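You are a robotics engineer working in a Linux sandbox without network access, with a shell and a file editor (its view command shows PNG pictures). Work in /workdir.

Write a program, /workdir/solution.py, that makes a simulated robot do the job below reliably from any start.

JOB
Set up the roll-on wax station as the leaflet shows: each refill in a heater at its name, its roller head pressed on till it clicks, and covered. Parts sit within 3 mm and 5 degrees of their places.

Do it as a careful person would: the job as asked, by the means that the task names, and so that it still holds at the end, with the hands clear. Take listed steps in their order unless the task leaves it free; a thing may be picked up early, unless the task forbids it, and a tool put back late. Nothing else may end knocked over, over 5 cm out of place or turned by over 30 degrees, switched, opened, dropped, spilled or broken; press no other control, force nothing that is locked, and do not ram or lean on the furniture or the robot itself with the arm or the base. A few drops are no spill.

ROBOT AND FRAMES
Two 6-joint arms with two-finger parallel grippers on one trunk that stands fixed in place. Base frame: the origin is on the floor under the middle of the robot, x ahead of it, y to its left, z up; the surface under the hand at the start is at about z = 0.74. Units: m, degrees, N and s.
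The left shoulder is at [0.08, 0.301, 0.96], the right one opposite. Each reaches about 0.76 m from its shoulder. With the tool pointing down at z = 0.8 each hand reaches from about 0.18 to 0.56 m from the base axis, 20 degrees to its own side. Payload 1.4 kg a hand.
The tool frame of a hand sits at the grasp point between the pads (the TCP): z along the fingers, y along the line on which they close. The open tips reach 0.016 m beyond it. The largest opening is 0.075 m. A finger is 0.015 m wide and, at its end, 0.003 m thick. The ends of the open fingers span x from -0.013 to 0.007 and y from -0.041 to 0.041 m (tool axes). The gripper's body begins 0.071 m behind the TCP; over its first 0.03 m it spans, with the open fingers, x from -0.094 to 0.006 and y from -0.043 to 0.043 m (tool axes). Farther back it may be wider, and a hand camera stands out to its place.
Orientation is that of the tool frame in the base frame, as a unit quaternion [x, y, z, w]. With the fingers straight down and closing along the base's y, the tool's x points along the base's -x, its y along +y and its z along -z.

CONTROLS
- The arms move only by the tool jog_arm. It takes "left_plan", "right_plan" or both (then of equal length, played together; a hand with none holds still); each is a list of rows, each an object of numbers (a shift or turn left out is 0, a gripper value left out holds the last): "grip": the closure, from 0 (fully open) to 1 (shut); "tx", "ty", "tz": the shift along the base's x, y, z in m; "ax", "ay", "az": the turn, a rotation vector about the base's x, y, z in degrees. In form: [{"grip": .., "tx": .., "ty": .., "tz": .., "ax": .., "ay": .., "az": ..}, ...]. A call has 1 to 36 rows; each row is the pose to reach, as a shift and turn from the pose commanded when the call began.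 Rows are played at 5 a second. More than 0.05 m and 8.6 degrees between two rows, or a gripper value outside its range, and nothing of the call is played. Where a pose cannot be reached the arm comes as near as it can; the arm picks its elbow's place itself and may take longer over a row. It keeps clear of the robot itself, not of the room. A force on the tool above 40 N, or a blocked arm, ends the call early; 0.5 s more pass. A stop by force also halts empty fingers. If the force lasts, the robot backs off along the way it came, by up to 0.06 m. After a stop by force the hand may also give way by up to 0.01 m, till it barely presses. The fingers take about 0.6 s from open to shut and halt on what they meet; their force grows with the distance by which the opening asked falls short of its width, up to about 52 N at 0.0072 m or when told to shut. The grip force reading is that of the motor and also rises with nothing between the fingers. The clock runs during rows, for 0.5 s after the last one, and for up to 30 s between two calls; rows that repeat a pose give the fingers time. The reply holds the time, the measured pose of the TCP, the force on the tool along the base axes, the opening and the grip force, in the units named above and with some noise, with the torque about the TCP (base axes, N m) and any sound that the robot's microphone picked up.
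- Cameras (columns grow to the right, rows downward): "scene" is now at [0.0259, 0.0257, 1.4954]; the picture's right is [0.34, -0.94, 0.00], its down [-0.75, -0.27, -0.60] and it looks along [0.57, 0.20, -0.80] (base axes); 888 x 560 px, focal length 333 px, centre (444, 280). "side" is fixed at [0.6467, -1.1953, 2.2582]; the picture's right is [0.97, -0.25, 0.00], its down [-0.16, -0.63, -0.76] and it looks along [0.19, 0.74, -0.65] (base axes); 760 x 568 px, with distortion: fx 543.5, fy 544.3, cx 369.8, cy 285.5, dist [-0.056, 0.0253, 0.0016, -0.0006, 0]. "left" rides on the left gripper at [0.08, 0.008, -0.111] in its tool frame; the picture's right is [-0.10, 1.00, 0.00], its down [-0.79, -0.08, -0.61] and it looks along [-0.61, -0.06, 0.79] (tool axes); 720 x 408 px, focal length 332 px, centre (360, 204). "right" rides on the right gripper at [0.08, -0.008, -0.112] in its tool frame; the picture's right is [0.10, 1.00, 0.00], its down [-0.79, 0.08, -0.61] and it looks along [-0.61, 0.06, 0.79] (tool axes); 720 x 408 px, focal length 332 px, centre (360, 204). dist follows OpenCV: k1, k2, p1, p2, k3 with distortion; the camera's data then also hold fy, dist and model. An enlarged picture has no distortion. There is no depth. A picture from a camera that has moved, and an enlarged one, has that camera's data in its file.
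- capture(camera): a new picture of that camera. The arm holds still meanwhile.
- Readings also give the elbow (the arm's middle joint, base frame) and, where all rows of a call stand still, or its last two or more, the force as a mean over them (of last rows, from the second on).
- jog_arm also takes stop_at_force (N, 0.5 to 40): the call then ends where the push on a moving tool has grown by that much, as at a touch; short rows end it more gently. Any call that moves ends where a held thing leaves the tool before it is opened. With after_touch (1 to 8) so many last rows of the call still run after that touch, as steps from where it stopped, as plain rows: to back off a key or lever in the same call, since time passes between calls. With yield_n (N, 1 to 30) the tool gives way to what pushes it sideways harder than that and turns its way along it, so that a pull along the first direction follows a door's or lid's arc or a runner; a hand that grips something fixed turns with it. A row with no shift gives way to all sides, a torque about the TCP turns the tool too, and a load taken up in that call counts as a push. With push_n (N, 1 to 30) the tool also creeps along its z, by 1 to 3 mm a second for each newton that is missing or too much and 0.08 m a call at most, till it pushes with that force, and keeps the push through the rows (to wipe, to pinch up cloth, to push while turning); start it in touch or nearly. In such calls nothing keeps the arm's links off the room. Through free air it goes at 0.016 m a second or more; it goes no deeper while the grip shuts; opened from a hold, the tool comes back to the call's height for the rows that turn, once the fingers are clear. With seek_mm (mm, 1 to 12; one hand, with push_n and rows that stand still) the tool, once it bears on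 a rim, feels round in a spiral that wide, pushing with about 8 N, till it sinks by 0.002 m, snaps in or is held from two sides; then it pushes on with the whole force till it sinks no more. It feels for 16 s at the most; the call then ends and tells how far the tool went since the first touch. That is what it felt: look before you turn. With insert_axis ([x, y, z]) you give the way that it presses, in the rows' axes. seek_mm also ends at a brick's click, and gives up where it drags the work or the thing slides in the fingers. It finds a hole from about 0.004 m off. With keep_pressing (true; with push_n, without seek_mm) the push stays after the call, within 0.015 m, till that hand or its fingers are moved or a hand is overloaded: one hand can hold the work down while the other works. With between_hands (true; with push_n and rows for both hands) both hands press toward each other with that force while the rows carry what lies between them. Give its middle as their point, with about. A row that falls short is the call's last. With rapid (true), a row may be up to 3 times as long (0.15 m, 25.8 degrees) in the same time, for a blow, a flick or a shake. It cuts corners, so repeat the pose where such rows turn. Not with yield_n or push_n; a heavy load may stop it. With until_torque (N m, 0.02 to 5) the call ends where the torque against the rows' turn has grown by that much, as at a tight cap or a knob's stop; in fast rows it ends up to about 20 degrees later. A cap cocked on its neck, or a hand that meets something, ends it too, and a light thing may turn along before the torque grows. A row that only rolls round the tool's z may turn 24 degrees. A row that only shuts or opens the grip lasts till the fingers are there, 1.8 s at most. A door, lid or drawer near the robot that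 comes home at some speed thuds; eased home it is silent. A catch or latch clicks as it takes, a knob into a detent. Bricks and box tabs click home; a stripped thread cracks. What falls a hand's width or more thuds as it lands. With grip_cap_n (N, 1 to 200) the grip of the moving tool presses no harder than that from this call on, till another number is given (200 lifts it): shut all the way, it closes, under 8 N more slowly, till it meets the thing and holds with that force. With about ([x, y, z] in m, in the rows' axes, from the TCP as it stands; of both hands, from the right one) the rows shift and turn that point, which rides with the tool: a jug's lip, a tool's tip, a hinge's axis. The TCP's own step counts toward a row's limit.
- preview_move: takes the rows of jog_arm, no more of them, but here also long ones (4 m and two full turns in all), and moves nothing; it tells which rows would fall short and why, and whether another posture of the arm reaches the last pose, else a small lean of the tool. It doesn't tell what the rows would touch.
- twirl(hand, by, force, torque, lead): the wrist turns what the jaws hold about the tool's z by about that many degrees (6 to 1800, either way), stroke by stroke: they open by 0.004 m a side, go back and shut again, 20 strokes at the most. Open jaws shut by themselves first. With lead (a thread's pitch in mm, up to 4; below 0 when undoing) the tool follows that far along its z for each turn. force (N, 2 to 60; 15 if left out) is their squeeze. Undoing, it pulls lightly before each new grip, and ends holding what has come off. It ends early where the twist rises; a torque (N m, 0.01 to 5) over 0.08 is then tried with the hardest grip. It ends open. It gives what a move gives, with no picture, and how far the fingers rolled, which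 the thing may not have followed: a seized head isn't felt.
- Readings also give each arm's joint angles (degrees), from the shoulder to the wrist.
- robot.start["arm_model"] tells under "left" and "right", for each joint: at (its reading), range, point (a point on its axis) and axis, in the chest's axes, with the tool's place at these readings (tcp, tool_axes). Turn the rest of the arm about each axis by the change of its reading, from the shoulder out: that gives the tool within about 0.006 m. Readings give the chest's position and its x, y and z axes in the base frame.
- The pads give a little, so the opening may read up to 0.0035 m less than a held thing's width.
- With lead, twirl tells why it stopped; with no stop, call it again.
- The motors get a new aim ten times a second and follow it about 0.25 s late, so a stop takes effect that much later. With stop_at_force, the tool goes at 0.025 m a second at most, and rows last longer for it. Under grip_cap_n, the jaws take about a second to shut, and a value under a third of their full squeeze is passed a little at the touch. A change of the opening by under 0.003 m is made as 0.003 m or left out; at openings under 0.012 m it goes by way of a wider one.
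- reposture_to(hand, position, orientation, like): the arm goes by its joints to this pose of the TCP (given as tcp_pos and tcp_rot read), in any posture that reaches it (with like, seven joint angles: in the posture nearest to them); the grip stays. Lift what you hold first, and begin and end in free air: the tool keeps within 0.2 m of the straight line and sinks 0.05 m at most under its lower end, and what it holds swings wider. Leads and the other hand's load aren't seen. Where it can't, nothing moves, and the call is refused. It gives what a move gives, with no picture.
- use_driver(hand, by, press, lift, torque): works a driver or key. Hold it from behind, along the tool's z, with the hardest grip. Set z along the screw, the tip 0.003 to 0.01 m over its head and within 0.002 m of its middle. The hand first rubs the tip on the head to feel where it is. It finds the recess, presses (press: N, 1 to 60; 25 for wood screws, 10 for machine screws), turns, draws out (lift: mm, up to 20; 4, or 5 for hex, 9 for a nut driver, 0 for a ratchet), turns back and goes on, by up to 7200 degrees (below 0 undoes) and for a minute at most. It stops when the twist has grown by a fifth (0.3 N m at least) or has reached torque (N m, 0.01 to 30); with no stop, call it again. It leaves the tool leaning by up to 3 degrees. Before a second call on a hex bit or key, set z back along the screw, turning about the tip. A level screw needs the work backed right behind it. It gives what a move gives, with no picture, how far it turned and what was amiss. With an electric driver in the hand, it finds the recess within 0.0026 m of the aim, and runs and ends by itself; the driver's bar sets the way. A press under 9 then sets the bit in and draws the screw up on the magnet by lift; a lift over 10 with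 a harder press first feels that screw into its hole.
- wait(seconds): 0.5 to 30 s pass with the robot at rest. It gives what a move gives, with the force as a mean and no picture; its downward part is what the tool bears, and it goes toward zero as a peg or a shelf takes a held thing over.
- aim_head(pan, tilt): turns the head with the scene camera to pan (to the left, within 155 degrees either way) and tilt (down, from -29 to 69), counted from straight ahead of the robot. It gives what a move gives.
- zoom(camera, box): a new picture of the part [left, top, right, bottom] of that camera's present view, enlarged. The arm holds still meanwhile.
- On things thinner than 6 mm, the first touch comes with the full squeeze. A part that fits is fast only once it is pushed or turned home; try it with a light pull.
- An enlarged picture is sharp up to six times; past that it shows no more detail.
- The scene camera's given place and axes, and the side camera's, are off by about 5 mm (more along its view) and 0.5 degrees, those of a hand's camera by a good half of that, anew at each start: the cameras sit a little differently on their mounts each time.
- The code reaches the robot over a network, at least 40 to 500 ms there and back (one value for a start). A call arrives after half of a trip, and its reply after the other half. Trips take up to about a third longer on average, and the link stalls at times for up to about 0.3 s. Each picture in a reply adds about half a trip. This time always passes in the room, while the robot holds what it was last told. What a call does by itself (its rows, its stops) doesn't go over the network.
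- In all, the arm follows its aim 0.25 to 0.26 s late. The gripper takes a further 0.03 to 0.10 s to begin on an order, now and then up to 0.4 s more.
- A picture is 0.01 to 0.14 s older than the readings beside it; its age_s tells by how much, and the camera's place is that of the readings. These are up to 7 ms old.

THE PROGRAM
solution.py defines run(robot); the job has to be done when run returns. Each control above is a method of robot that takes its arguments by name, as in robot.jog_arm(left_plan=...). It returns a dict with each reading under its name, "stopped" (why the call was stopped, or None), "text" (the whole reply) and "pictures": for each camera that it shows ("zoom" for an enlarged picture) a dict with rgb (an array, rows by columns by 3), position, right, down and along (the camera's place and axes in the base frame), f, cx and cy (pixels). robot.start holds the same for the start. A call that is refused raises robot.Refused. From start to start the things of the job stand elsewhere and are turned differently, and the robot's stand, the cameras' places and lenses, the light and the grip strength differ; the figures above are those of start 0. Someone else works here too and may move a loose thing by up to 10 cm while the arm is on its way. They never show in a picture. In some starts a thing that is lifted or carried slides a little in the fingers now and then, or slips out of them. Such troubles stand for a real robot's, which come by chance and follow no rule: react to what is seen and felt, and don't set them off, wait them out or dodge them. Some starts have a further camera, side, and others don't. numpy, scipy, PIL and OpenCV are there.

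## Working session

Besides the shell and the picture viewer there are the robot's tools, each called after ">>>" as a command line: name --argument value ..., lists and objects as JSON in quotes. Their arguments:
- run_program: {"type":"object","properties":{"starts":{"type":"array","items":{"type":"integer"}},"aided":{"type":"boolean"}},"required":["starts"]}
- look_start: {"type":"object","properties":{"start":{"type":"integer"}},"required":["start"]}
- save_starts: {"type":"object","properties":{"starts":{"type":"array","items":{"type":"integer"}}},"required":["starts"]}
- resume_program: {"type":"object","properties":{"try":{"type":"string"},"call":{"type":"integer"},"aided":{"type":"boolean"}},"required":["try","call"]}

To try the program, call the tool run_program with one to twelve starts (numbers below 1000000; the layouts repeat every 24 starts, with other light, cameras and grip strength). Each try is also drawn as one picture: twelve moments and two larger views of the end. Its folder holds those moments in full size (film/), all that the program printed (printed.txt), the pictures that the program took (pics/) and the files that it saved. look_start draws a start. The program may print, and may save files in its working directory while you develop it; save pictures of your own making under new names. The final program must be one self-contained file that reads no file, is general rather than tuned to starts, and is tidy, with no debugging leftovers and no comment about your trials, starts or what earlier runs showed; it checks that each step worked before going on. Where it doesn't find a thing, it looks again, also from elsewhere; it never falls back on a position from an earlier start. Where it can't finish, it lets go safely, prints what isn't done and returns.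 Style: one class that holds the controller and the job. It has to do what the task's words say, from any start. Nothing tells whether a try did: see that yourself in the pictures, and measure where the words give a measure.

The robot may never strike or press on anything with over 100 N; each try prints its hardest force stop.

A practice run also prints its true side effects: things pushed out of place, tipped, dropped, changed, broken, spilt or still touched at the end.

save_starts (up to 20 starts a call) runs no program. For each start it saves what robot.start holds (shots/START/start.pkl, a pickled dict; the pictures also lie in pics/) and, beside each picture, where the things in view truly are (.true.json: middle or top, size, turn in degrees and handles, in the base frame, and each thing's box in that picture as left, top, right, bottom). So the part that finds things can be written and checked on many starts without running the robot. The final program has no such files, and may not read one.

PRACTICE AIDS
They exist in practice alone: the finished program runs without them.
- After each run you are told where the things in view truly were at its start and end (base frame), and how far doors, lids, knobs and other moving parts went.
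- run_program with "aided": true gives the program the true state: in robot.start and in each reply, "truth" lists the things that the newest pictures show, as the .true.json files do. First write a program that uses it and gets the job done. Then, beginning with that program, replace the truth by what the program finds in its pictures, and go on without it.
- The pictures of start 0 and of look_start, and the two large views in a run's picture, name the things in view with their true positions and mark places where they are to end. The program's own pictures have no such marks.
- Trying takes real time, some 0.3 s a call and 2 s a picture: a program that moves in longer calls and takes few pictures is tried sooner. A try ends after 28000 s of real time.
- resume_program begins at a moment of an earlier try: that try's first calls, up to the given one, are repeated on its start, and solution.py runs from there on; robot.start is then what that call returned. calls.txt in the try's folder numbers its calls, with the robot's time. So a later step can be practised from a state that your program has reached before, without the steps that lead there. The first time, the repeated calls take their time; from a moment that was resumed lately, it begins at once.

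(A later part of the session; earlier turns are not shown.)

```bash
cd /workdir/src; cat a_geometry.py b_arm.py c_shapes.py
```

```text
"""Sets up the roll-on wax station in the leaflet's order: sleeves, refills, roller heads, covers.

The hand cameras match edge models of the parts. A Kalman filter turns the matches into the places of
the parts and into corrections for the soft arms. Lengths are in metres, model drawings in millimetres.
"""
from contextlib import suppress
from functools import lru_cache
from types import SimpleNamespace as Record

import cv2
import numpy as np
from numpy import radians
from numpy.linalg import inv, norm
from scipy.spatial import ConvexHull
from scipy.spatial.transform import Rotation

MM = 0.001
TABLE = 0.74
UP = np.array([0.0, 0.0, 1.0])
MOST_STEPS, MOST_SETBACKS = 70, 7


# Rigid motions as 4 x 4 matrices; leading array dimensions broadcast.

def pose(rotation=np.eye(3), place=(0, 0, 0)):
    rotation, place = np.asarray(rotation), np.asarray(place, float)
    out = np.zeros(np.broadcast_shapes(rotation.shape[:-2], place.shape[:-1]) + (4, 4))
    out[..., :3, :3], out[..., :3, 3], out[..., 3, 3] = rotation, place, 1
    return out


def shift(x, y, z):
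    return pose(place=np.stack(np.broadcast_arrays(x, y, z), -1))


def turn(axis, angle):
    angle = np.asarray(angle, float)
    out = np.zeros(angle.shape + (4, 4))
    i, j = (axis + 1) % 3, (axis + 2) % 3
    out[..., 3, 3] = out[..., axis, axis] = 1
    out[..., i, i] = out[..., j, j] = np.cos(angle)
    out[..., j, i], out[..., i, j] = np.sin(angle), -np.sin(angle)
    return out


def twist(motion):
    """The pose of a shift and a rotation vector."""
    motion = np.asarray(motion, float)
    rotation = Rotation.from_rotvec(motion[..., 3:].reshape(-1, 3)).as_matrix()
    return pose(rotation.reshape(motion.shape[:-1] + (3, 3)), motion[..., :3])


def untwist(frame):
    vector = Rotation.from_matrix(frame[..., :3, :3].reshape(-1, 3, 3)).as_rotvec()
    return np.concatenate([frame[..., :3, 3], vector.reshape(frame.shape[:-2] + (3,))], -1)


def offset(frame, origin):
    """The shift and the turn, in base axes, that lead from origin to frame."""
    rotation = frame[..., :3, :3] @ origin[..., :3, :3].swapaxes(-1, -2)
    return untwist(pose(rotation, frame[..., :3, 3] - origin[..., :3, 3]))


def between(start, end, share):
    motion = twist(np.asarray(share)[..., None] * offset(end, start))
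    return pose(motion[..., :3, :3] @ start[:3, :3], start[:3, 3] + motion[..., :3, 3])


def adjoint(frame):
    rotation = frame[:3, :3]
    return np.block([[rotation, np.cross(frame[:3, 3], rotation.T).T], [np.zeros((3, 3)), rotation]])


def apply(frame, points):
    return points @ frame[..., :3, :3].swapaxes(-1, -2) + frame[..., None, :3, 3]


def unit(vectors):
    return vectors / (norm(vectors, axis=-1, keepdims=True) + 1e-12)


def spread(length, angle):
    """Covariance of a pose from its standard deviations in mm and degrees."""
    return np.diag(np.r_[np.ones(3) * length * MM, np.ones(3) * radians(angle)] ** 2)


# The arm, in the frame of its shoulder. With all six joints at zero the tool points down.

AXES = (2, 1, 1, 1, 0, 2)
LINKS = shift(*np.transpose([(0, 0, 0), (0.02, 0, 0), (0, 0, 0.264), (0.245, 0, 0.06), (0, 0, -0.074), (0, 0, 0)]))
DOWN = turn(1, np.pi)
TOOL = shift(-0.044, 0, -0.1663) @ DOWN
LOWEST, HIGHEST = radians([(-140, -88, -88, -178, -88, -118), (140, 118, 85, -2, 88, 118)])
MASSES = ((1, (0, 0, 0.13), 0.9), (2, (0.12, 0, 0.04), 1.0), (3, (0, 0, -0.04), 0.45), (4, (0, 0, -0.01), 0.4),
          (5, (0, 0, -0.08), 0.75))
FRICTION = radians([0.33, 1.0, 0.5, 0.5, 0.4, 0.4])
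STIFFNESS = np.array([80.0, 80.0, 80.0, 10.0, 10.0, 10.0])
WRIST_TORQUE = 3.0
OPENING = 0.075

# Where the arm truly is differs from its readings by joint offsets, sag under its weight, backlash,
# a remainder that changes with every move, and the seat of the shoulder: means and deviations.
ARM_ERROR = np.r_[np.zeros(6), radians([0, 0.03, 0, 0.5, 0.5, 0]), radians([-0.17, 0, 0, -0.03, -0.03, -0.08]),
                  np.zeros(12)]
ARM_DOUBT = np.r_[radians([0.8, 0.8, 0.8, 2.8, 2.2, 2.2]), radians([0, 0.025, 0.08, 0.35, 0.35, 0]),
                  radians([0.06, 0.05, 0.04, 0.06, 0.06, 0.05]), radians([0.05, 0.05, 0.07, 0.1, 0.1, 0.1]),
                  0.012, 0.005, 0.005, radians([0.3, 0.8, 0.3])]
REMAINDER = slice(18, 24)


def frames(joints):
    """The frames of the six links and of the tool."""
    out = [np.eye(4)]
    for j, axis in enumerate(AXES):
        out.append(out[-1] @ LINKS[j] @ turn(axis, joints[..., j]))
    return out[1:] + [out[-1] @ TOOL]


def forward(joints):
    return frames(joints)[-1]


def inverse(tool):
    """The joint angles for a tool pose, and their distance from the limits (negative: out of reach)."""
    wrist = tool @ inv(TOOL)
    x, y, z = np.moveaxis(wrist[..., :3, 3], -1, 0)
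    swing = np.arctan2(y, x)
    local = turn(2, -swing) @ wrist
    pitch = np.arctan2(local[..., 0, 2], local[..., 2, 2])
    side = -np.arcsin(np.clip(local[..., 1, 2], -1, 1))
    roll = np.arctan2(local[..., 1, 0], local[..., 1, 1])
    out, up = np.hypot(x, y) - 0.02 + 0.074 * np.sin(pitch), z + 0.074 * np.cos(pitch)
    upper, fore = 0.264, np.hypot(0.245, 0.06)
    bend = np.arccos(np.clip((out ** 2 + up ** 2 - upper ** 2 - fore ** 2) / (2 * upper * fore), -1, 1))
    shoulder = np.arctan2(out, up) - np.arctan2(fore * np.sin(bend), upper + fore * np.cos(bend))
    elbow = bend - np.arctan2(0.245, 0.06)
    joints = np.stack([swing, shoulder, elbow, pitch - shoulder - elbow, side, roll], -1)
    return joints, np.minimum(np.minimum(joints - LOWEST, HIGHEST - joints).min(-1), bend / 2 - 0.1)


def torques(links, point, force):
    """What a force at a point asks of each joint."""
    return np.stack([(link[..., :3, axis] * np.cross(point - link[..., :3, 3], force)).sum(-1)
                     for link, axis in zip(links, AXES)], -1)


def strength(joints, point):
    """How hard the wrist can press a point of the tool straight down."""
    links = frames(joints)
    return WRIST_TORQUE / abs(torques(links, links[-1][..., :3, :] @ np.r_[point, 1], UP)[..., 3:]).max(-1)


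def deviation(joints, lag, error):
    """How far the links stand from where the motors read them."""
    links = frames(joints)
    weight = sum(torques(links, links[j][..., :3, :] @ np.r_[place, 1], -9.8 * mass * UP) * (np.arange(6) <= j)
                 for j, place, mass in MASSES)
    backlash = np.clip(lag / FRICTION, -1, 1)
    return error[..., :6] + error[..., 6:12] * weight + error[..., 12:18] * backlash + error[..., REMAINDER]


@lru_cache(64)
def hand_balls(opening):
    """Balls (x, y, z, radius) in the tool frame that cover the fingers, the gripper and the camera."""
    profile = ((16, -1, 3, 2), (8, -8, 4, 2), (0, -15, 5, 3), (-10, -25, 8, 3), (-21, -36, 11, 4), (-33, -48, 17, 4),
               (-44, -63, 22, 4), (-53, -92, 26, 5))
    balls = [(x, side * (opening / MM / 2 + y), z, 0) for z, edge, thickness, count in profile
             for x in np.linspace(edge, 7, count) for y in (0, thickness) for side in (1, -1)]
    balls += [(x, y, -74, 15) for x in (-81, -56, -31, -5) for y in (-32, 0, 32)]
    balls += [(-78, 0, -92, 20)] + [(-44, 0, z, 31) for z in (-105, -135, -165)]
    balls += [(x, 0, -112, 11) for x in (-5, 15, 35, 55)] + [(85, 0, -121, 22)]
    return np.array(balls) * MM


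def arm_balls(links):
    """Centres and radii of balls that cover the upper arm, the forearm and the wrist."""
    spec = ([(1, (0, 0, z), 0.042) for z in (0.06, 0.13, 0.2, 0.264)]
            + [(2, (x, 0, 0.06), 0.036) for x in (0.05, 0.1, 0.15, 0.2, 0.245)]
            + [(3, (x, 0, -0.074), 0.034) for x in (0.035, 0.07)] + [(3, (0.03, 0, -0.03), 0.034)])
    centres = np.stack([links[j][..., :3, :] @ np.r_[place, 1] for j, place, _ in spec], -2)
    return centres, np.array([radius for _, _, radius in spec])


# The things, drawn as convex solids and flat marks. Each stands on the middle of its foot.

def ring(length, width, radius, z, x=0, y=0, facets=3):
    """A rounded rectangle at the height z."""
    angle = (np.arange(4)[:, None] + np.linspace(0, 1, facets + 1 if radius else 1)) * np.pi / 2
    signs = np.array([[[1], [-1], [-1], [1]], [[1], [1], [-1], [-1]]])
    return np.stack([x + signs[0] * (length / 2 - radius) + radius * np.cos(angle),
                     y + signs[1] * (width / 2 - radius) + radius * np.sin(angle), z + 0 * angle], -1).reshape(-1, 3)


def disc(radius, z, x=0, y=0, facets=16):
    angle = np.arange(facets) * 2 * np.pi / facets
    return np.stack([x + radius * np.cos(angle), y + radius * np.sin(angle), z + 0 * angle], -1)


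def facing(outline):
    return unit(np.cross(outline - outline.mean(0), np.roll(outline, -1, 0) - outline).sum(0))


def solid_edges(rings):
    """Start, end and the two faces' normals of each edge of the solid that the rings span."""
    here = np.array(rings, float)
    ahead = np.roll(here, -1, 1)
    walls = unit(np.cross(ahead[1:] - here[:-1], here[1:] - ahead[:-1]))
    foot, top = (np.broadcast_to(normal, here[:1].shape) for normal in (-facing(here[0]), facing(here[-1])))
    faces = np.concatenate([foot, walls, top])
    return np.concatenate([np.stack([here, ahead, faces[:-1], faces[1:]], 2).reshape(-1, 4, 3),
                           np.stack([here[:-1], here[1:], walls, np.roll(walls, 1, 1)], 2).reshape(-1, 4, 3)])


def mark_edges(outline):
    normal = np.broadcast_to(facing(outline), outline.shape)
    return np.stack([outline, np.roll(outline, -1, 0), normal, normal], 1)


def hull(corners):
    return np.unique(ConvexHull(corners).equations.round(6), axis=0)


def box(low, high):
    low, high = np.array(low, float), np.array(high, float)
    return pose(place=(low + high) / 2), (high - low) / 2


def model(solids, marks=(), step=2.0, rests=((0, 0),), rolls=(), boxes=None, clarity=0.85):
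    """Edge points, hulls and bounds of a thing.

    Rests are the (axis, angle) of the ways it can lie, rolls the turns about x after which it looks nearly the same,
    and clarity is the share of its edges that a camera makes out.
    """
    edges = np.concatenate([solid_edges(solid) for solid in solids] + [mark_edges(mark) for mark in marks])
    run = edges[:, 1] - edges[:, 0]
    counts = np.maximum(np.round(norm(run, axis=1) / step), norm(run, axis=1) > 0.5).astype(int)
    edge = np.repeat(np.arange(len(edges)), counts)
    along = np.concatenate([(np.arange(count) + 0.5) / count for count in counts if count])
    normals = edges[edge, 2:]
    bend = (normals[:, 0] * normals[:, 1]).sum(1)
    pieces = [np.reshape(solid, (-1, 3)) * MM for solid in solids]
    corners = np.vstack(pieces)
    frame, half = box(corners.min(0), corners.max(0))
    grid = np.reshape(np.meshgrid(*[np.linspace(-size, size, int(size / 0.012) + 2) for size in half]), (3, -1)).T
    lying = [turn(2, radians(yaw)) @ turn(axis, radians(angle)) for axis, angle in rests
             for yaw in np.arange(0, 360 if angle % 180 else 180, 7.5)]
    return Record(points=(edges[edge, 0] + along[:, None] * run[edge]) * MM, tangents=unit(run)[edge], normals=normals,
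                  sharp=(bend < 0.6) | (edge >= len(edges) - sum(map(len, marks))), step=step * MM,
                  hulls=[hull(piece) for piece in pieces], corners=corners, middle=frame[:3, 3], half=half,
                  boxes=boxes or [(frame, half)], skin=frame[:3, 3] + grid, lying=np.array(lying), clarity=clarity,
                  lookalikes=[frame @ turn(0, radians(roll)) @ inv(frame) for roll in rolls])


def on_both_faces(outline):
    """Stands an outline that was drawn flat on the two wide faces, at its z from the middle."""
    return [outline[:, [0, 2, 1]] * [-side, side, 1] for side in (1, -1)]


def head_model(top, roller, clarity=0.85):
    return model([[ring(48.6, 24.6, 2.3, z) for z in (0, 8.2)], [ring(49.2, 25.1, 2.3, z) for z in (8.2, 11.4)],
                  [ring(length, 16.3, 0, z) for length, z in ((40.6, 11.4), (40.6, 16.9), (top, 23.6))],
                  [disc(5.5, x, 0, 24.4)[:, [2, 0, 1]] for x in (-roller / 2, roller / 2)]],
                 [ring(37, 16, 0, 0)[::-1]], 1.2, ((0, 0), (0, 108), (0, 126), (0, 143), (1, 90)), clarity=clarity)


@lru_cache(64)
def finger_model(opening):
    """The two fingers in the tool's frame, and the hulls behind which they and their rails hide things."""
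    half = opening / MM / 2
    shape = model([[ring(5.9 - edge, thickness, 0, z, (5.9 + edge) / 2, side * (half + thickness / 2))
                    for z, edge, thickness in ((-11.6, -26.4, 7.5), (14.3, -3.5, 2.8))] for side in (1, -1)], step=1.0)
    real = shape.points[:, 2] > -11.5 * MM
    shape.points, shape.tangents, shape.normals = shape.points[real], shape.tangents[real], shape.normals[real]
    shape.sharp = np.zeros(real.sum(), bool)
    outline = ((15, -4, 3.5), (-50, -92, 28), (-70, -92, 28))
    shape.hulls = []
    shape.screens = [hull(np.array([(x, side * (half + y), z) for z, edge, thickness in outline for x in (edge, 7)
                                    for y in (0, thickness)]) * MM) for side in (1, -1)]
    shape.screens.append(hull(np.vstack([ring(102, 150, 0, z, -42) for z in (-59, -100)]) * MM))
    return shape


BAYS = (-85, 0, 85)
ANY_SIDE = ((0, 0), (0, 90), (1, 90), (0, 180))
SHEET = shift(0, 0, 0.002) @ turn(0, radians(63))
SHAPES = {
    "dock": model([[ring(260, 96, 12, z, facets=6) for z in (0, 38)]],
                  [ring(60.5, 36.5, 0, 38, x, 6) for x in BAYS] + [disc(5.5, 38, x - 25, -30, 8) for x in BAYS],
                  3.0),
    "board": model([[ring(270, 230, 0, z) for z in (0, 8)]], step=5.0),
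    "leaflet": model([[apply(SHEET, ring(420, 297, 0, z, 0, 148.5)) for z in (-2, 0)]], step=6.0,
                     boxes=[(SHEET @ shift(0, 0.1485, -0.06), np.array([0.21, 0.1485, 0.06]))]),
    "sleeve": model([[ring(59, 35, 5.8, z, facets=4) for z in (0, 100)]],
                    [ring(50.2, 26.2, 0, 100)] + on_both_faces(ring(13.4, 44, 2.3, 17.5, 0, 59.6, 2))
                    + on_both_faces(ring(44, 5.7, 0, 17.5, 0, 90)), rests=ANY_SIDE),
    "refill": model([[ring(49 - 2 * cut, 25 - 2 * cut, 2.5 - cut / 2, z)
                      for cut, z in ((0, 0), (0, 109.4), (0.7, 111.1), (2.4, 111.8))],
                     [ring(36, 15, 1.3, z) for z in (111.8, 118.6)]], rests=ANY_SIDE[:3]),
    "wide head": head_model(39.7, 36, 0.77),
    "medium head": head_model(28, 24),
    "narrow head": head_model(16.6, 12),
    "cover": model([[ring(49, 25, 2.6, z) for z in (0, 23.7)]], [ring(41.5, 17.3, 0, 0)[::-1]], 1.5,
                   rests=ANY_SIDE[::2], rolls=[90, 180, 270]),
}

# Name: shape, how many there are, and the colour as redness and yellowness (None: white).
KINDS = {
    "dock": ("dock", 1, None),
    "leaflet": ("leaflet", 1, None),
    "board": ("board", 2, (-0.065, -0.07)),
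    "honey refill": ("refill", 1, (0.25, 0.6)),
    "rose refill": ("refill", 1, (0.34, 0.0)),
    "aloe refill": ("refill", 1, (-0.3, 0.08)),
    "sleeve": ("sleeve", 3, None),
    "medium head": ("medium head", 1, (0.3, -0.33)),
    "narrow head": ("narrow head", 1, (-0.72, -0.32)),
    "cover": ("cover", 3, (0.08, -0.03)),
    "wide head": ("wide head", 1, None),
}

# The large things: the x, y and turns within which they are looked for, and the support and share of edges in view
# that make a match believable.
FITTINGS = {
    "dock": Record(x=(0.3, 0.72), y=(-0.4, 0.4), yaw=(0, 360), support=0.88, shown=0.75),
    "leaflet": Record(x=(0.58, 0.85), y=(-0.45, 0.45), yaw=(-125, -55), support=0.8, shown=0.45),
    "board": Record(x=(0.3, 0.72), y=(-0.6, 0.6), yaw=(0, 180), support=0.72, shown=0.5),
}

# How each part is handled, in mm, degrees and N.
#   zones, squeeze: the heights where the pads may go, and their force
#   seat, depth, drop: its foot's height on the thing below, how far it slides in, how far above it may be let go
#   mouth, sense: the opening, and whether the part goes into it (1) or has it (-1)
#   lean, aside, sweep, side: how it leans, how far from the middle it lands, how far and how hard it is then drawn
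HANDLING = {
    "sleeve": Record(zones=(84, 50, 16), squeeze=25, seat=14, depth=24, drop=2, mouth=(60.5, 36.5), sense=1,
                     lean=(5, 8), aside=3, sweep=1.5, side=1.0),
    "refill": Record(zones=(102, 60), squeeze=25, seat=12, depth=88, drop=10, mouth=(50.2, 26.2), sense=1,
                     lean=(5, 9), aside=3, sweep=6, side=1.0),
    "head": Record(zones=(7,), squeeze=30, seat=111.8, depth=7, drop=0, mouth=(37, 16), sense=-1,
                   lean=(5, 11), aside=3, sweep=10, side=1.3),
    "cover": Record(zones=(10,), squeeze=10, seat=11.4, depth=12, drop=0, mouth=(41.5, 17.3), sense=-1,
                    lean=(5, 7), aside=2, sweep=10, side=1.0),
}
STACKS = (("sleeve", "honey refill", "wide head", "cover"), ("sleeve", "rose refill", "medium head", "cover"),
          ("sleeve", "aloe refill", "narrow head", "cover"))
ROOM = [box((0.2, -1, 0), (1.2, 1, TABLE)), box((-0.3, -0.6, 0.6), (0.16, 0.6, 0.86)),
        box((0.25, -1, 1.38), (1.2, 1, 1.5))]
UNSEEN_PARTS = box((0.24, -0.7, TABLE), (0.8, 0.7, 0.88))
UNSEEN_LEAFLET = shift(0.66, 0, TABLE) @ turn(1, radians(-63)) @ shift(0.15, 0, -0.06), np.array([0.15, 0.6, 0.06])


def handling(kind):
    return HANDLING[kind.split()[-1]]


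@lru_cache(16)
def grasps(kind):
    """Tool poses in the part's frame, their widths, and for each the grasp that is its twin by a half turn."""
    zones, tilts = np.array(handling(kind).zones) * MM, radians(np.arange(-180, 180, 5))
    quarter, zone, tilt = np.reshape(np.meshgrid(np.arange(4), zones, tilts, indexing="ij"), (3, -1))
    tools = shift(0, 0, zone) @ turn(2, quarter * np.pi / 2) @ turn(1, -tilt) @ DOWN @ shift(-MM, 0, -0.009)
    widths = 2 * SHAPES[KINDS[kind][0]].half[1 - quarter.astype(int) % 2]
    return Record(tools=tools, widths=widths, twins=np.roll(np.arange(len(tools)), len(tools) // 2))


def grasp_distances(kind, tool):
    """How unlike each of the grasps is to this tool pose in the part's frame; 1 is a clearly different one."""
    return norm(offset(grasps(kind).tools, tool) / np.repeat([0.02, radians(15)], 3), axis=1)
```

```bash
cd /workdir/src; cat d_picture.py e_0class.py e_filter.py
```

```text
# Matching the models to pictures. A view is a thing's pose in the camera's frame.

def camera_pose(data):
    left, _, right = np.linalg.svd(np.transpose([data["right"], data["down"], data["along"]]))
    return pose(left @ right, data["position"])


def lens_of(data):
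    return Record(focal=data["f"], centre=np.array([data["cx"], data["cy"]]) - 0.5,
                  size=np.array(data["rgb"].shape[1::-1]))


def make_picture(data):
    """A picture with its brightness, redness and yellowness on a logarithmic scale."""
    mix = np.array([[0.3, 1.0, 0.4], [0.5, -1.0, 0.4], [0.2, 0.0, -0.8]], "f4")
    return Record(tone=cv2.GaussianBlur(np.log(data["rgb"].astype("f4") + 25) @ mix, (0, 0), 0.7), **vars(lens_of(data)))


def project(picture, points):
    return picture.focal * points[..., :2] / np.maximum(points[..., 2:], 0.01) + picture.centre


def within(picture, pixels, border=4):
    return ((pixels > border) & (pixels < picture.size - border)).all(-1)


def hidden(planes, eye, points, slack):
    """Which lines of sight pass through the convex hull."""
    near, far = planes[:, :3] @ eye + planes[:, 3] + slack, points @ planes[:, :3].T + planes[:, 3] + slack
    crossing = near / (near - far + 1e-12)
    enters, leaves = np.where(near > 0, crossing, 0).max(1), np.where(far > 0, crossing, 1).min(1)
    return ~((near > 0) & (far > 0)).any(1) & (enters < leaves)


def own_edges(shape, view):
    """The edge points that would show with nothing else in the way."""
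    eye = -view[:3, 3] @ view[:3, :3]
    turned = (unit(eye - shape.points)[:, None] * shape.normals).sum(2)
    index = np.flatnonzero((turned.prod(1) < 0) | (shape.sharp & (turned.min(1) > 0.1)))
    if len(shape.hulls) > 1:
        for planes in shape.hulls:
            index = index[~hidden(planes, eye, shape.points[index], 0.2 * MM)]
    return index


def unblocked(points, blockers):
    """Which points, given in the camera's frame, lie behind none of the (hulls, view) blockers."""
    free = np.ones(len(points), bool)
    for hulls, view in blockers:
        back = inv(view)
        for planes in hulls:
            free &= ~hidden(planes, back[:3, 3], apply(back, points), -0.8 * MM)
    return free


def trace(picture, shape, view, index):
    """Edge points in the camera's frame, their pixels and the directions across the edges."""
    points, tangents = apply(view, shape.points[index]), shape.tangents[index] @ view[:3, :3].T
    along = unit(tangents[:, :2] - points[:, :2] / points[:, 2:] * tangents[:, 2:])
    return points, project(picture, points), along[:, ::-1] * [1, -1]


def profiles(picture, pixels, across, reach):
    """Places and strengths of the picture's edges on short lines across the model's edges."""
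    steps = np.arange(-reach - 2, reach + 3)
    tone = 0
    for aside in (-1.5, 0, 1.5):
        line = ((pixels + aside * across[:, ::-1] * [1, -1])[:, None] + steps[:, None] * across[:, None]).astype("f4")
        tone = tone + cv2.remap(picture.tone, line, None, cv2.INTER_LINEAR, borderMode=cv2.BORDER_REPLICATE) / 3
    slope = norm(tone[:, 2:] - tone[:, :-2], axis=2)
    before, here, after = slope[:, :-2], slope[:, 1:-1], slope[:, 2:]
    peak = (here > before) & (here >= after) & (here > 0.02)
    places = steps[2:-2] + peak * 0.5 * (before - after) / np.minimum(before - 2 * here + after, -1e-9)
    return places, peak * here ** 2 / (here ** 2 + 0.06 ** 2) * (0.5 + 0.5 * here / (here + 0.25))


def backing(places, strengths, spot, width):
    """The edges' votes for a spot on each line, and how well they back it."""
    votes = strengths * np.exp(-0.5 * ((places - spot) / width) ** 2)
    return votes, votes.sum(1) / (votes.sum(1) + 0.15)


def match(picture, shape, view, leeway, expected, doubt, blockers):
    """Fits a shape to the edges, from within leeway of view, with a prior (expected, doubt) on its pose."""
    prior, draws = inv(doubt), np.random.default_rng(0).normal(0, 1.3, (6, 1500))
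    grain = max(1, 0.3 * MM * picture.focal / apply(view, shape.middle[None])[0, 2])
    for stage, width in enumerate(grain * np.array([2.5, 2.5, 1.5, 1.0, 0.9])):
        if stage < 3:
            every = own_edges(shape, view)
            points = apply(view, shape.points[every])
            index = every[within(picture, project(picture, points)) & unblocked(points, blockers)]
            if len(index) < 20:
                return None
        points, pixels, across = trace(picture, shape, view, index)
        pull = np.c_[across, -(across * points[:, :2]).sum(1) / points[:, 2]] * picture.focal / points[:, 2:]
        pull = pull @ view[:3, :3]
        slopes = np.c_[pull, np.cross(shape.points[index], pull)]
        if stage == 0:
            trials = np.linalg.cholesky(leeway) @ draws
            moves = slopes @ trials
            if moves.std() > 1.5:
                reach = int(min(3 * moves.std() + 3, 40 * grain))
                merit = cv2.GaussianBlur(profiles(picture, pixels, across, reach)[1], (0, 1), 1 + moves.std() / 8)
                found = np.take_along_axis(merit, np.clip(np.rint(moves).astype(int) + reach, 0, 2 * reach), 1)
                view = view @ twist(trials[:, np.argmax(found.mean(0) * (1 - 0.004 * (draws ** 2).sum(0)))])
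            continue
        places, strengths = profiles(picture, pixels, across, int(2.5 * width) + 2)
        worth = min(1, shape.step * picture.focal / points[:, 2].mean() / 5) / width ** 2
        astray, step = untwist(inv(expected) @ view), np.zeros(6)
        for _ in range(3):
            votes, support = backing(places, strengths, (slopes @ step)[:, None], width)
            weighted = slopes.T * support * worth
            information = weighted @ slopes + prior
            step = np.linalg.solve(information, weighted @ ((votes * places).sum(1) / (votes.sum(1) + 1e-9))
                                   - prior @ astray)
        view = view @ twist(step)
    astray, around = untwist(inv(expected) @ view), profiles(picture, pixels[::2], across[::2], int(8 * width))
    fit = Record(view=view, doubt=inv(information), support=support.mean() / shape.clarity, merit=(support - 0.45).sum(),
                 shown=len(index) / len(every), surprise=np.sqrt(astray @ prior @ astray), astray=astray,
                 contrast=support.mean() - np.mean([backing(*around, side * 5 * width, width)[1] for side in (1, -1)]))
    fit.pixels, fit.each = pixels, support  #D
    return fit


def silhouette(picture, shape, view):
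    """The mask of the pixels that a thing covers."""
    mask = np.zeros(picture.size[::-1], "u1")
    corners = apply(view, shape.corners)
    if corners[:, 2].min() > 0.01:
        outline = cv2.convexHull(np.rint(np.clip(project(picture, corners), -5000, 5000) * 8).astype("i4"))
        cv2.fillConvexPoly(mask, outline, 1, shift=3)
    return mask


def colour_map(picture, colour):
    """How well each pixel fits a colour. White things are grey and brighter than what lies around them."""
    tone = cv2.GaussianBlur(picture.tone, (0, 0), 1) - picture.neutral
    light, hue = tone[..., 0], tone[..., 1:]
    if colour is None:
        span = int(picture.focal * 0.2)
        around = cv2.morphologyEx(light, cv2.MORPH_OPEN, np.ones((span, span), "u1"))
        return np.clip(np.maximum(light - 0.1, light - around - 0.12) / 0.15, 0, 1) * (norm(hue, axis=2) < 0.055)
    colour = np.array(colour, "f4")
    nearest = np.clip(hue @ colour / (colour @ colour), 0.8, 1.2)[..., None] * colour
    return np.exp(-0.5 * (norm(hue - nearest, axis=2) / (0.012 + 0.16 * norm(colour))) ** 2) * (light > -1.2)


def edge_maps(tone):
    """For eight directions, how clearly an edge runs across each near every pixel."""
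    along_x, along_y = cv2.Sobel(tone, -1, 1, 0) / 4, cv2.Sobel(tone, -1, 0, 1) / 4
    xx, yy, xy = (cv2.GaussianBlur(product.sum(2), (0, 0), 0.6)
                  for product in (along_x ** 2, along_y ** 2, along_x * along_y))
    maps = [np.maximum((xx - yy) * np.cos(angle) + 2 * xy * np.sin(angle), 0) / (xx + yy + 0.12 ** 2)
            for angle in np.arange(8) * np.pi / 4]
    return np.array([cv2.GaussianBlur(layer.astype("f4") ** 2, (0, 0), 0.9) for layer in maps])


def distinct(found, shape):
    """The best eight of these (score, pose) pairs that differ from each other."""
    best = []
    for _, place in sorted(found, key=lambda entry: -entry[0]):
        if len(best) < 8 and all(norm(apply(place, shape.corners) - apply(other, shape.corners), axis=1).max()
                                 > 0.35 * norm(shape.half[:2]) for other in best):
            best.append(place)
    return best


def scan(picture, camera, shape, colour, bounds):
    """The best places within the bounds for a large thing, by its upper edges and its colour."""
    coarse = Record(focal=picture.focal / 4, centre=(picture.centre - 1.5) / 4, size=picture.size // 4)
    tone, colour, clear = (cv2.resize(layer.astype("f4"), tuple(coarse.size), interpolation=cv2.INTER_AREA)
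                           for layer in (picture.tone, colour, picture.open))
    maps = np.concatenate([edge_maps(tone * 1.5) - 0.1, [colour - 0.6]]) * (clear > 0.99)
    maps[:, [0, -1]] = maps[:, :, [0, -1]] = 0
    upper = np.flatnonzero(shape.sharp & (shape.normals[..., 2].max(1) > 0.4))
    upper = upper[np.linspace(0, len(upper) - 1, 48).astype(int)]
    points = np.vstack([shape.points[upper], shape.middle + 0.7 * (shape.points[upper[::4]] - shape.middle)])
    back, grid = inv(camera), np.reshape(np.mgrid[slice(*bounds.x, 0.01), slice(*bounds.y, 0.01), TABLE:1], (3, -1)).T
    grid = grid[within(coarse, project(coarse, apply(back, grid)), -15)]
    found = []
    for lying in turn(2, radians(np.arange(*bounds.yaw, 3))) if len(grid) else ():
        seen = (apply(back, grid)[:, None] + points @ (back @ lying)[:3, :3].T).astype("f4")
        tangents = (shape.tangents[upper] @ (back @ lying)[:3, :3].T).astype("f4")
        along = tangents[:, :2] * seen[:, :48, 2:] - seen[:, :48, :2] * tangents[:, 2:]
        layer = np.rint(np.arctan2(-along[..., 0], along[..., 1]) * 8 / np.pi).astype(int) % 8
        u, v = np.moveaxis(np.rint(project(coarse, seen)).clip(0, coarse.size - 1).astype(int), -1, 0)
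        score = maps[layer, v[:, :48], u[:, :48]].mean(1) + 0.25 * maps[8, v[:, 48:], u[:, 48:]].mean(1)
        found.append((score.max(), pose(place=grid[score.argmax()]) @ lying))
    return distinct(found, shape)


def sweep(picture, camera, shape, colour, seed, floor):
    """The best places for a part that lies on the floor under the seed pixel, over all the ways it can lie."""
    ray = unit(np.r_[seed - picture.centre, picture.focal])
    axes = Rotation.align_vectors([ray], [UP])[0].as_matrix()
    eye, heights = camera @ pose(axes), -apply(shape.lying, shape.corners - shape.middle)[..., 2].min(1)
    if eye[2, 2] > -0.2:
        return []
    depths = (floor + heights - eye[2, 3]) / eye[2, 2]
    focal, reach, half = 27 * depths.min() / norm(shape.half), 18, 64
    close = Record(focal=focal, centre=np.full(2, half - 0.5), size=np.full(2, 2 * half))
    lenses = [np.c_[np.eye(3, 2) * f, np.r_[c, 1]] for f, c in ((picture.focal, picture.centre),
                                                                (3 * focal, np.full(2, 3 * half - 0.5)))]
    layers = cv2.warpPerspective(np.dstack([picture.tone, colour]), lenses[1] @ axes.T @ inv(lenses[0]),
                                 (6 * half, 6 * half), borderMode=cv2.BORDER_REPLICATE)
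    layers = cv2.resize(layers, (2 * half, 2 * half), interpolation=cv2.INTER_AREA)
    maps = np.concatenate([edge_maps(layers[..., :3]), layers[None, ..., 3]])
    windows = np.lib.stride_tricks.sliding_window_view(maps, (2 * reach + 1,) * 2, (1, 2))
    found = []
    for lying, depth in zip(shape.lying, depths):
        view = shift(0, 0, depth) @ pose(eye[:3, :3].T) @ lying @ pose(place=-shape.middle)
        index = own_edges(shape, view)
        _, pixels, across = trace(close, shape, view, index[::len(index) // 70 + 1])
        layer = np.rint(np.arctan2(across[:, 1], across[:, 0]) * 8 / np.pi).astype(int) % 8
        rim = project(close, apply(view, shape.skin))
        inner = np.vstack([pixels[::2], rim[::len(rim) // 20 + 1]])
        (u, v), (inner_u, inner_v) = (np.clip(np.rint(spots).astype(int) - reach, 0, 2 * (half - reach) - 1).T
                                      for spots in (pixels, half + 0.72 * (inner - half)))
        score = windows[layer, v, u].mean(0) * (0.1 + windows[8, inner_v, inner_u].mean(0))
        down, right = np.unravel_index(score.argmax(), score.shape)
        sight = eye[:3, :3] @ [right - reach, down - reach, focal]
        middle = eye[:3, 3] + sight * depth * eye[2, 2] / sight[2]
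        found.append((score.max(), pose(place=middle) @ lying @ pose(place=-shape.middle)))
    return distinct(found, shape)


def distance(centres, radii, boxes):
    """For each row of balls, the least gap to any of the boxes."""
    gap = np.ones(len(centres))
    low, high = centres.min((0, 1)), centres.max((0, 1))
    for frame, half in boxes:
        if norm(frame[:3, 3] - np.clip(frame[:3, 3], low, high)) < norm(half) + 0.1:
            beyond = abs((centres - frame[:3, 3]) @ frame[:3, :3]) - half
            outside = np.sqrt((np.maximum(beyond, 0) ** 2).sum(-1))
            gap = np.minimum(gap, (outside + np.minimum(beyond.max(-1), 0) - radii).min(-1))
    return gap


class Setback(Exception):
    """A step went otherwise than planned, and has to be looked at anew."""


class WaxStation:
    """Controller and job."""

    def __init__(self, robot):
        self.robot = robot
        self.covariance = np.zeros((0, 0))
        self.things, self.spare, self.stacks, self.seats, self.searching = [], [], ([], [], []), {}, True
        self.arms = [self.new_arm("left", 1), self.new_arm("right", -1)]

    def new_arm(self, name, side):
        start, base = self.robot.start, shift(0.06, 0.3 * side, 0.96)
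        tool, data = self.read_tool(name, start), start["pictures"][name]
        joints = inverse(inv(base) @ tool)[0]
        rest = shift(0.2, 0.14 * side, 0.05) @ turn(2, radians(25 * side)) @ turn(1, radians(-15)) @ DOWN
        arm = Record(key=object(), name=name, side=side, base=base, joints=joints, command=joints.copy(),
                     rest=inverse(rest)[0], error=ARM_ERROR.copy(), slots=self.new_slots(np.diag(ARM_DOUBT ** 2)),
                     opening=start[f"{name}_gripper_width"], load=None, mount=inv(tool) @ camera_pose(data), greys=[],
                     lens=lens_of(data))
        arm.camera = self.new_node(arm, arm.mount, spread(np.array([2, 2, 3]), 0.25))
        return arm

    # What is where

    def new_node(self, parent, local, doubt, **fields):
        """A frame that hangs on an arm, on another node or (None) on the table, with its place in the filter."""
        return Record(key=object(), parent=parent, local=local, slots=self.new_slots(doubt), **fields)

    def new_slots(self, doubt):
        first = len(self.covariance)
        self.covariance = np.pad(self.covariance, (0, len(doubt)))
        self.covariance[first:, first:] = doubt
        return np.arange(first, first + len(doubt))

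    def other(self, arm):
        return self.arms[arm is self.arms[0]]

    @staticmethod
    def true_tool(arm, joints, lag=0, error=None):
        error = arm.error if error is None else error
        return arm.base @ twist(error[..., -6:]) @ forward(joints + deviation(joints, lag, error))

    def where(self, node):
        if node is None:
            return np.eye(4)
        if node in self.arms:
            return self.true_tool(node, node.joints, node.command - node.joints)
        return self.where(node.parent) @ node.local

    def sensitivity(self, node):
        """How the node's pose, in its own axes, changes with the filter's state."""
        slopes = np.zeros((6, len(self.covariance)))
        if node in self.arms:
            nudged = self.true_tool(node, node.joints, node.command - node.joints,
                                    node.error + 1e-5 * np.eye(len(node.error)))
            slopes[:, node.slots] = untwist(inv(self.where(node)) @ nudged).T / 1e-5
        elif node is not None:
            slopes = adjoint(inv(node.local)) @ self.sensitivity(node.parent)
            slopes[:, node.slots] += np.eye(6)
        return slopes

    def relative(self, node, reference):
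        """The node's pose seen from the reference, and its sensitivity."""
        view = inv(self.where(reference)) @ self.where(node)
        return view, self.sensitivity(node) - adjoint(inv(view)) @ self.sensitivity(reference)

    def absorb(self, node, reference, view, doubt, noise):
        """Takes in that the node, give or take the noise, has this pose and doubt seen from the reference."""
        expected, slopes = self.relative(node, reference)
        shared = self.covariance @ slopes.T
        weight = inv(slopes @ shared + noise)
        wanted = view @ twist(-noise @ weight @ untwist(inv(expected) @ view))
        gain = shared @ inv(slopes @ shared + 1e-14 * np.eye(6))
        for _ in range(2):
            change = gain @ untwist(inv(self.where(node)) @ self.where(reference) @ wanted)
            for arm in self.arms:
                arm.error += change[arm.slots]
            for each in self.things + [arm.camera for arm in self.arms]:
                each.local = each.local @ twist(change[each.slots])
        self.covariance -= shared @ (weight - weight @ doubt @ weight) @ shared.T
        self.covariance = (self.covariance + self.covariance.T) / 2

    def assume(self, node, reference, view, noise):
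        """Takes in a measured or known pose of the node."""
        expected, slopes = self.relative(node, reference)
        prior = slopes @ self.covariance @ slopes.T + 1e-14 * np.eye(6)
        doubt = inv(inv(prior) + inv(noise))
        self.absorb(node, reference, expected @ twist(doubt @ inv(noise) @ untwist(inv(expected) @ view)), doubt,
                    1e-14 * np.eye(6))

    def put(self, thing, parent, local):
        """Forgets what was known of the thing's place, and gives it a new one."""
        thing.parent, thing.local = parent, local
        self.covariance[thing.slots] = self.covariance[:, thing.slots] = 0

    def wobble(self, thing, reference, length, angle):
        """The covariance of a thing that may be off by these mm and degrees along the reference's axes."""
        axes = adjoint(pose((inv(self.where(thing)) @ self.where(reference))[:3, :3], thing.shape.middle))
        return axes @ spread(np.array(length), np.array(angle)) @ axes.T

    def loosen(self, thing, doubt):
        self.covariance[np.ix_(thing.slots, thing.slots)] += doubt
```

```bash
cd /workdir/src; cat e_seeing.py
```

```text
    # Seeing

    def photograph(self, arm, thing=None):
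        """A picture from the hand's camera, enlarged around the thing if one is given."""
        if thing is None:
            data = self.robot.capture(camera=arm.name)["pictures"][arm.name]
        else:
            middle = apply(inv(self.where(arm.camera)) @ self.where(thing), thing.shape.middle[None])[0]
            half = arm.lens.size / 2 * np.clip((norm(thing.shape.half) + 0.03) / middle[2] * 2, 0.2, 1)
            centre = np.clip(project(arm.lens, middle), half, arm.lens.size - half)
            frame = np.r_[centre - half, centre + half].round().astype(int).tolist()
            data = self.robot.zoom(camera=arm.name, box=frame)["pictures"]["zoom"]
        self.take_reading(arm, camera_pose(data) @ inv(arm.mount))
        picture = make_picture(data)
        if len(arm.greys) < 3 and thing is None:
            lit = picture.tone[picture.tone[..., 0] > 4.6][::97]
            arm.greys.append(lit[norm(lit[:, 1:] - np.median(lit[:, 1:], 0), axis=1) < 0.1])
        picture.arm, picture.neutral = arm, np.median(np.vstack(arm.greys), 0)
        picture.seen = []
        return picture

    def blockers(self, arm, thing, view):
        """What may stand between the camera and a thing with this view."""
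        back = inv(self.where(arm.camera))
        out = [(finger_model(round(arm.opening, 3)).screens, back @ self.where(arm))]
        middle = apply(view, thing.shape.middle[None])[0]
        for other in self.things:
            if other is not thing and other.kind != "board" and not other.lost:
                place = back @ self.where(other)
                theirs = apply(place, other.shape.middle[None])[0]
                sight = np.clip(theirs @ middle / (middle @ middle), 0, 1) * middle
                if norm(theirs - sight) < norm(thing.shape.half) + norm(other.shape.half):
                    out.append((other.shape.hulls, place))
        return out

    def fit(self, picture, thing, slack=0, leeway=None):
        """Matches the thing where it is expected, give or take the slack."""
        view, slopes = self.relative(thing, picture.arm.camera)
        if apply(view, thing.shape.corners)[:, 2].min() < 0.02:
            return None
        size, sight = norm(thing.shape.half), view[:3, 3] @ view[:3, :3] + thing.shape.middle
        noise = self.wobble(thing, thing, 0.15, np.degrees(0.2 * MM / size))
        noise[:3, :3] += np.outer(sight, sight) * (0.15 * MM / size) ** 2
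        if thing.parent in self.arms:
            noise += self.wobble(thing, thing.parent, 0.1, (0.1, np.degrees(1.5 * MM / size), 0.1)) * (not np.any(slack))
        doubt = slopes @ self.covariance @ slopes.T + noise + slack
        fit = match(picture, thing.shape, view, doubt if leeway is None else leeway, view, doubt,
                    self.blockers(picture.arm, thing, view))
        if fit:
            fit.noise, fit.slack = noise, slack
        return fit

    def accept(self, picture, thing, fit):
        self.loosen(thing, fit.slack)
        self.absorb(thing, picture.arm.camera, fit.view, fit.doubt, fit.noise)
        picture.seen.append(thing)
        thing.lost = False

    def slack(self, thing):
        """How far a thing may have been nudged, or may have slid in the fingers."""
        if thing.parent in self.arms:
            return self.wobble(thing, thing.parent, (7, 0.5, 7), (1, 12, 1))
        if thing.kind in FITTINGS:
            return self.wobble(thing, None, (6, 6, 1), (0.1, 0.1, 3))
        return self.wobble(thing, None, (4, 4, 4), (4, 4, 6))

    def track(self, picture):
        """Updates all known things from the picture, and marks those that are not where they were."""
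        for thing in sorted(self.things, key=lambda each: -norm(each.shape.half)):
            held, fit = thing.parent in self.arms, self.fit(picture, thing)
            if not fit or fit.shown < 0.25:
                continue
            if held:
                wider = self.fit(picture, thing, self.slack(thing))
                if wider and wider.support > max(0.6, fit.support - 0.02) and self.has_slid(thing, wider):
                    fit = wider
            elif fit.shown > 0.4 and (fit.support < 0.85 or fit.surprise > 4):
                wider = self.fit(picture, thing, self.slack(thing))
                if wider and wider.support > max(0.75, fit.support + 0.08 * (fit.surprise < 4.5) - 0.02):
                    fit = wider
            if fit.support > (0.6 if held else 0.72) and fit.surprise < 5:
                self.accept(picture, thing, fit)
            elif fit.shown > 0.5 and fit.support < 0.5:
                thing.lost = True
        return picture

    @staticmethod
    def has_slid(thing, fit):
        moved = apply(twist(fit.astray), thing.shape.middle[None]) - thing.shape.middle
        return norm(moved) > 2 * MM or norm(fit.astray[3:]) * norm(thing.shape.half) > 2.8 * MM

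    def identify(self, picture, thing, places, colour):
        """The best match for the thing among these places and their lookalikes. The thing is put there."""
        shape, before, fits = thing.shape, thing.local, []
        loose = ((40, 40, 0.3), (0.05, 0.05, 30)) if thing.kind in FITTINGS else ((30, 30, 6), (9, 9, 20))

        def attempt(place):
            self.put(thing, None, place)
            fit = self.fit(picture, thing, self.wobble(thing, None, *loose),
                           self.wobble(thing, None, min(55 * norm(shape.half) + 1, 8), 3))
            if fit and fit.surprise < 5:
                covered, fit.start = silhouette(picture, shape, fit.view) > 0, place
                if colour[covered].sum() > 0.15 * covered.sum() * fit.shown:
                    fits.append(fit)

        for place in places:
            attempt(place)
        if fits:
            found = self.where(picture.arm.camera) @ max(fits, key=lambda fit: fit.merit).view
            for lookalike in shape.lookalikes:
                attempt(found @ lookalike)
        best = max(fits, key=lambda fit: fit.merit * (1 + 0.1 * (fit.start[2, 2] > 0.9)), default=None)
        self.put(thing, None, best.start if best else before)
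        return best

    def open_ground(self, picture, kind):
        """Marks the pixels where a thing of this kind may show: in the work area, and not behind something known."""
        camera = self.where(picture.arm.camera)
        pixels = np.moveaxis(np.mgrid[:picture.size[1]:4, :picture.size[0]:4][::-1], 0, -1)
        rays = np.dstack([pixels - picture.centre, np.full(pixels.shape[:2], picture.focal)]) / picture.focal
        sights = rays @ camera[:3, :3].T
        ground = camera[:3, 3] + sights * (camera[2, 3] - TABLE - 0.03) / np.maximum(-sights[..., 2:], 0.01)
        free = (abs(ground[..., :2] - [0.5, 0]) < [0.3, 0.7]).all(-1) | (kind in FITTINGS)
        fingers = [(finger_model(round(picture.arm.opening, 3)).screens, inv(picture.arm.camera.local))]
        free &= unblocked(rays.reshape(-1, 3) * 0.3, fingers).reshape(free.shape)
        picture.open = cv2.resize(free.astype("u1"), tuple(picture.size), interpolation=cv2.INTER_NEAREST) > 0
        for thing in self.things:
            beneath = thing.kind == "board" or (thing.kind == "dock" and KINDS[kind][2] and kind != "board")
            if not beneath and not thing.lost:
                picture.open &= silhouette(picture, thing.shape, inv(camera) @ self.where(thing)) == 0

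    def missing(self, kind):
        return KINDS[kind][1] - sum(thing.kind == kind for thing in self.things)

    def discover(self, picture, kinds):
        """Searches the picture for things of these kinds that are not yet known."""
        for kind in filter(self.missing, kinds):
            colour, tried = colour_map(picture, KINDS[kind][2]), np.zeros(picture.size[::-1], "u1")
            for _ in range(8):
                thing = self.spare.pop() if self.spare else self.new_node(None, np.eye(4), spread(1, 1))
                thing.kind, thing.shape, thing.lost, thing.penalty = kind, SHAPES[KINDS[kind][0]], False, np.zeros((2, 1))
                self.open_ground(picture, kind)
                if kind in FITTINGS:
                    found = more = self.spot_fitting(picture, thing, colour, tried)
                else:
                    found, more = self.spot_part(picture, thing, colour, tried)
                if not found:
                    self.spare.append(thing)
                if not more or not self.missing(kind):
                    break

    def spot_fitting(self, picture, thing, colour, tried):
        camera = self.where(picture.arm.camera)
        for other in self.find(thing.kind):
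            tried |= silhouette(picture, other.shape, inv(camera) @ self.where(other)) * (other is not thing)
        colour = colour * picture.open * (tried == 0)
        places = scan(picture, camera, thing.shape, colour, FITTINGS[thing.kind])
        return self.adopt(picture, thing, self.identify(picture, thing, places, colour))

    def spot_part(self, picture, thing, colour, tried):
        """Tries the likeliest patch of colour, then an enlarged picture of it. Tells: found, and worth going on."""
        arm, camera = picture.arm, self.where(picture.arm.camera)
        size = picture.focal * norm(thing.shape.half) / (camera[2, 3] - TABLE) * 0.8
        scale = max(1, size / 10)
        patch, around, left = (cv2.resize(layer.astype("f4"), None, fx=1 / scale, fy=1 / scale,
                                          interpolation=cv2.INTER_AREA)
                               for layer in (colour * picture.open, colour, picture.open & (tried == 0)))
        mass = left * (cv2.GaussianBlur(patch, (0, 0), 0.4 * size / scale, borderType=cv2.BORDER_CONSTANT)
                       - 0.6 * cv2.GaussianBlur(around, (0, 0), 1.2 * size / scale))
        if mass.max() < 0.15:
            return False, False
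        seed = (np.array(np.unravel_index(mass.argmax(), mass.shape)[::-1]) + 0.5) * scale
        cv2.circle(tried, seed.astype(int).tolist(), int(0.9 * size), 1, -1)
        fit = self.identify(picture, thing, self.places_under(picture, thing, colour, seed), colour * picture.open)
        if not fit or fit.support < 0.7 or fit.shown < 0.55:
            return False, True
        shot = self.photograph(arm, thing)
        self.open_ground(shot, thing.kind)
        colour = colour_map(shot, KINDS[thing.kind][2])
        seed = project(shot, apply(fit.view, thing.shape.middle[None]))[0]
        places = [camera @ fit.view] + self.places_under(shot, thing, colour, seed)
        return self.adopt(shot, thing, self.identify(shot, thing, places, colour * shot.open)), True

    def places_under(self, picture, thing, colour, seed):
        """Where a part under the seed pixel may lie: on the table, or on the dock if that is behind it."""
        camera, floors = self.where(picture.arm.camera), [TABLE + 0.004]
        for dock in self.find("dock"):
            covered = silhouette(picture, dock.shape, inv(camera) @ dock.local)
            if covered[tuple(seed.clip(0, picture.size - 1).astype(int)[::-1])]:
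                floors.append(TABLE + 2 * dock.shape.half[2])
        return [place for floor in floors
                for place in sweep(picture, camera, thing.shape, colour * picture.open, seed, floor)]

    def adopt(self, picture, thing, fit):
        """Takes a match for a thing if it is good enough and leaves the room of the others to them."""
        if not fit:
            return False
        middle = apply(self.where(picture.arm.camera) @ fit.view, thing.shape.middle[None])[None]
        others = [(self.where(other) @ frame, half) for other in self.things for frame, half in other.shape.boxes
                  if (other.kind == "board") == (thing.kind == "board") and not other.lost]
        least = FITTINGS.get(thing.kind, Record(support=0.78, shown=0.7))
        self.note("adopt?", thing.kind, np.round(middle[0, 0] * 100), "%.2f %.2f c%.2f up%.1f" % (fit.support, fit.shown, fit.contrast, thing.local[2, 2]))  #D
        if (fit.support < least.support or fit.shown < least.shown - 0.4 * thing.lost
                or (fit.contrast < 0.33 and thing.kind not in FITTINGS) or distance(middle, 0, others)[0] < 0.005):
            return False
        if thing not in self.things:
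            self.things.append(thing)
        self.accept(picture, thing, fit)
        return True

    def forget(self, thing):
        self.things.remove(thing)
        self.spare.append(thing)

    def find(self, kind):
        return [thing for thing in self.things if thing.kind == kind]

    def look(self, arm, kinds):
        """Follows the known things in a new picture, drops those that have gone, and looks for these kinds."""
        picture = self.track(self.photograph(arm))
        for thing in list(self.things):
            if thing.lost and thing.parent is None and thing.kind != "dock":
                self.forget(thing)
        self.discover(picture, kinds)

    def calibrate_mount(self, arm):
        """Finds where the camera sits on the hand, from the fingertips in its first picture."""
        fingers = self.new_node(arm, np.eye(4), spread(0.6, 0.05), shape=finger_model(round(arm.opening, 3)))
        view, slopes = self.relative(fingers, arm.camera)
        doubt = slopes @ self.covariance @ slopes.T + spread(0.1, 0.01)
        data = self.robot.start["pictures"][arm.name]
        fit = match(make_picture(data), fingers.shape, view, doubt, view, doubt, [])
        if fit and fit.support > 0.8:
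            self.absorb(fingers, arm.camera, fit.view, fit.doubt, spread(0.1, 0.01))

    def dock_views(self, arm, point):
        """Pictures of the place where the dock is looked for, each from somewhere else."""
        earlier = []
        self.park(self.other(arm))
        for step in ((-3, 0), (0, 0), (3, 0), (0, -8), (0, 8), (-3, 0), (0, -16), (0, 16), (0, 0)):
            if self.aim(arm, np.r_[point[:2] + np.array(step) / 100, TABLE], 0.45, earlier):
                yield self.photograph(arm)
        raise Setback("the dock is not to be seen")

    def meet_dock(self, arm):
        """Looks for the dock afresh. Both arms' first sight of it sets their readings right."""
        known = self.find("dock")
        for picture in self.dock_views(arm, known[0].local[:2, 3] if known else np.array([0.5, 0])):
            others, self.things = self.things, []
            self.discover(picture, ["dock"])
            found, self.things = self.things, others + self.things
            if found:
                if known:
                    self.assume(found[0], known[0], np.eye(4), spread(0.05, 0.02))
                    self.forget(found[0])
                return self.track(picture)

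    def follow_dock(self, dock):
        """Finds a dock that has been moved, with all that stands in it."""
        before, riders = dock.local, [part for stack in self.stacks for part in stack]
        for picture in self.dock_views(self.arms[int(before[1, 3] < 0)], before[:2, 3]):
            for part in riders:
                part.lost = True
            self.open_ground(picture, "dock")
            for part in riders:
                part.lost = False
            if self.spot_fitting(picture, dock, colour_map(picture, None), np.zeros(picture.size[::-1], "u1")):
                return self.track(picture)
            dock.local = before

    def survey(self):
        """Looks over the table until everything is found."""
        for arm in self.arms:
            self.calibrate_mount(arm)
            self.park(arm)
        for arm in self.arms:
            self.discover(self.meet_dock(arm), FITTINGS)
            earlier = []
            if self.missing("leaflet") and self.aim(arm, (0.76, self.find("dock")[0].local[1, 3], 0.82), 0.62, earlier):
                self.look(arm, FITTINGS)
            for point, reach in (((0.5, 0.3 * arm.side, TABLE), 0.42), ((0.42, 0.3 * arm.side, TABLE), 0.36)):
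                if self.aim(arm, point, reach, earlier):
                    self.look(arm, KINDS)
            self.park(arm)
        self.search([kind for kind in KINDS if kind != "leaflet"])

    def search(self, kinds, near=None):
        """Looks from ever new places until these things are found, first around a point if one is given."""
        points = [(0.4, 0.2), (0.58, 0.3), (0.4, 0.42), (0.55, 0.12), (0.4, -0.2), (0.55, -0.35), (0.38, -0.42),
                  (0.38, 0), (0.62, -0.1), (0.6, 0.48), (0.45, -0.55)]
        if near is None:
            family = [self.where(thing)[:2, 3] for thing in self.things if thing.parent is None
                      and any(self.missing(kind) and kind.split()[-1] in thing.kind for kind in kinds)]
            near = np.mean(family or [(0.5, 0)], 0)
        earlier, self.searching = [], True
        for point in [near[:2]] * 2 + sorted(points, key=lambda point: norm(point - near[:2])) * 2:
            if not any(map(self.missing, kinds)):
                break
            arm = self.arms[int(point[1] < -0.02)]
            self.park(self.other(arm))
            if any(self.aim(arm, (*point, TABLE + 0.02), reach, earlier) for reach in (0.34, 0.42)):
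                self.look(arm, KINDS)
        self.searching = False
```

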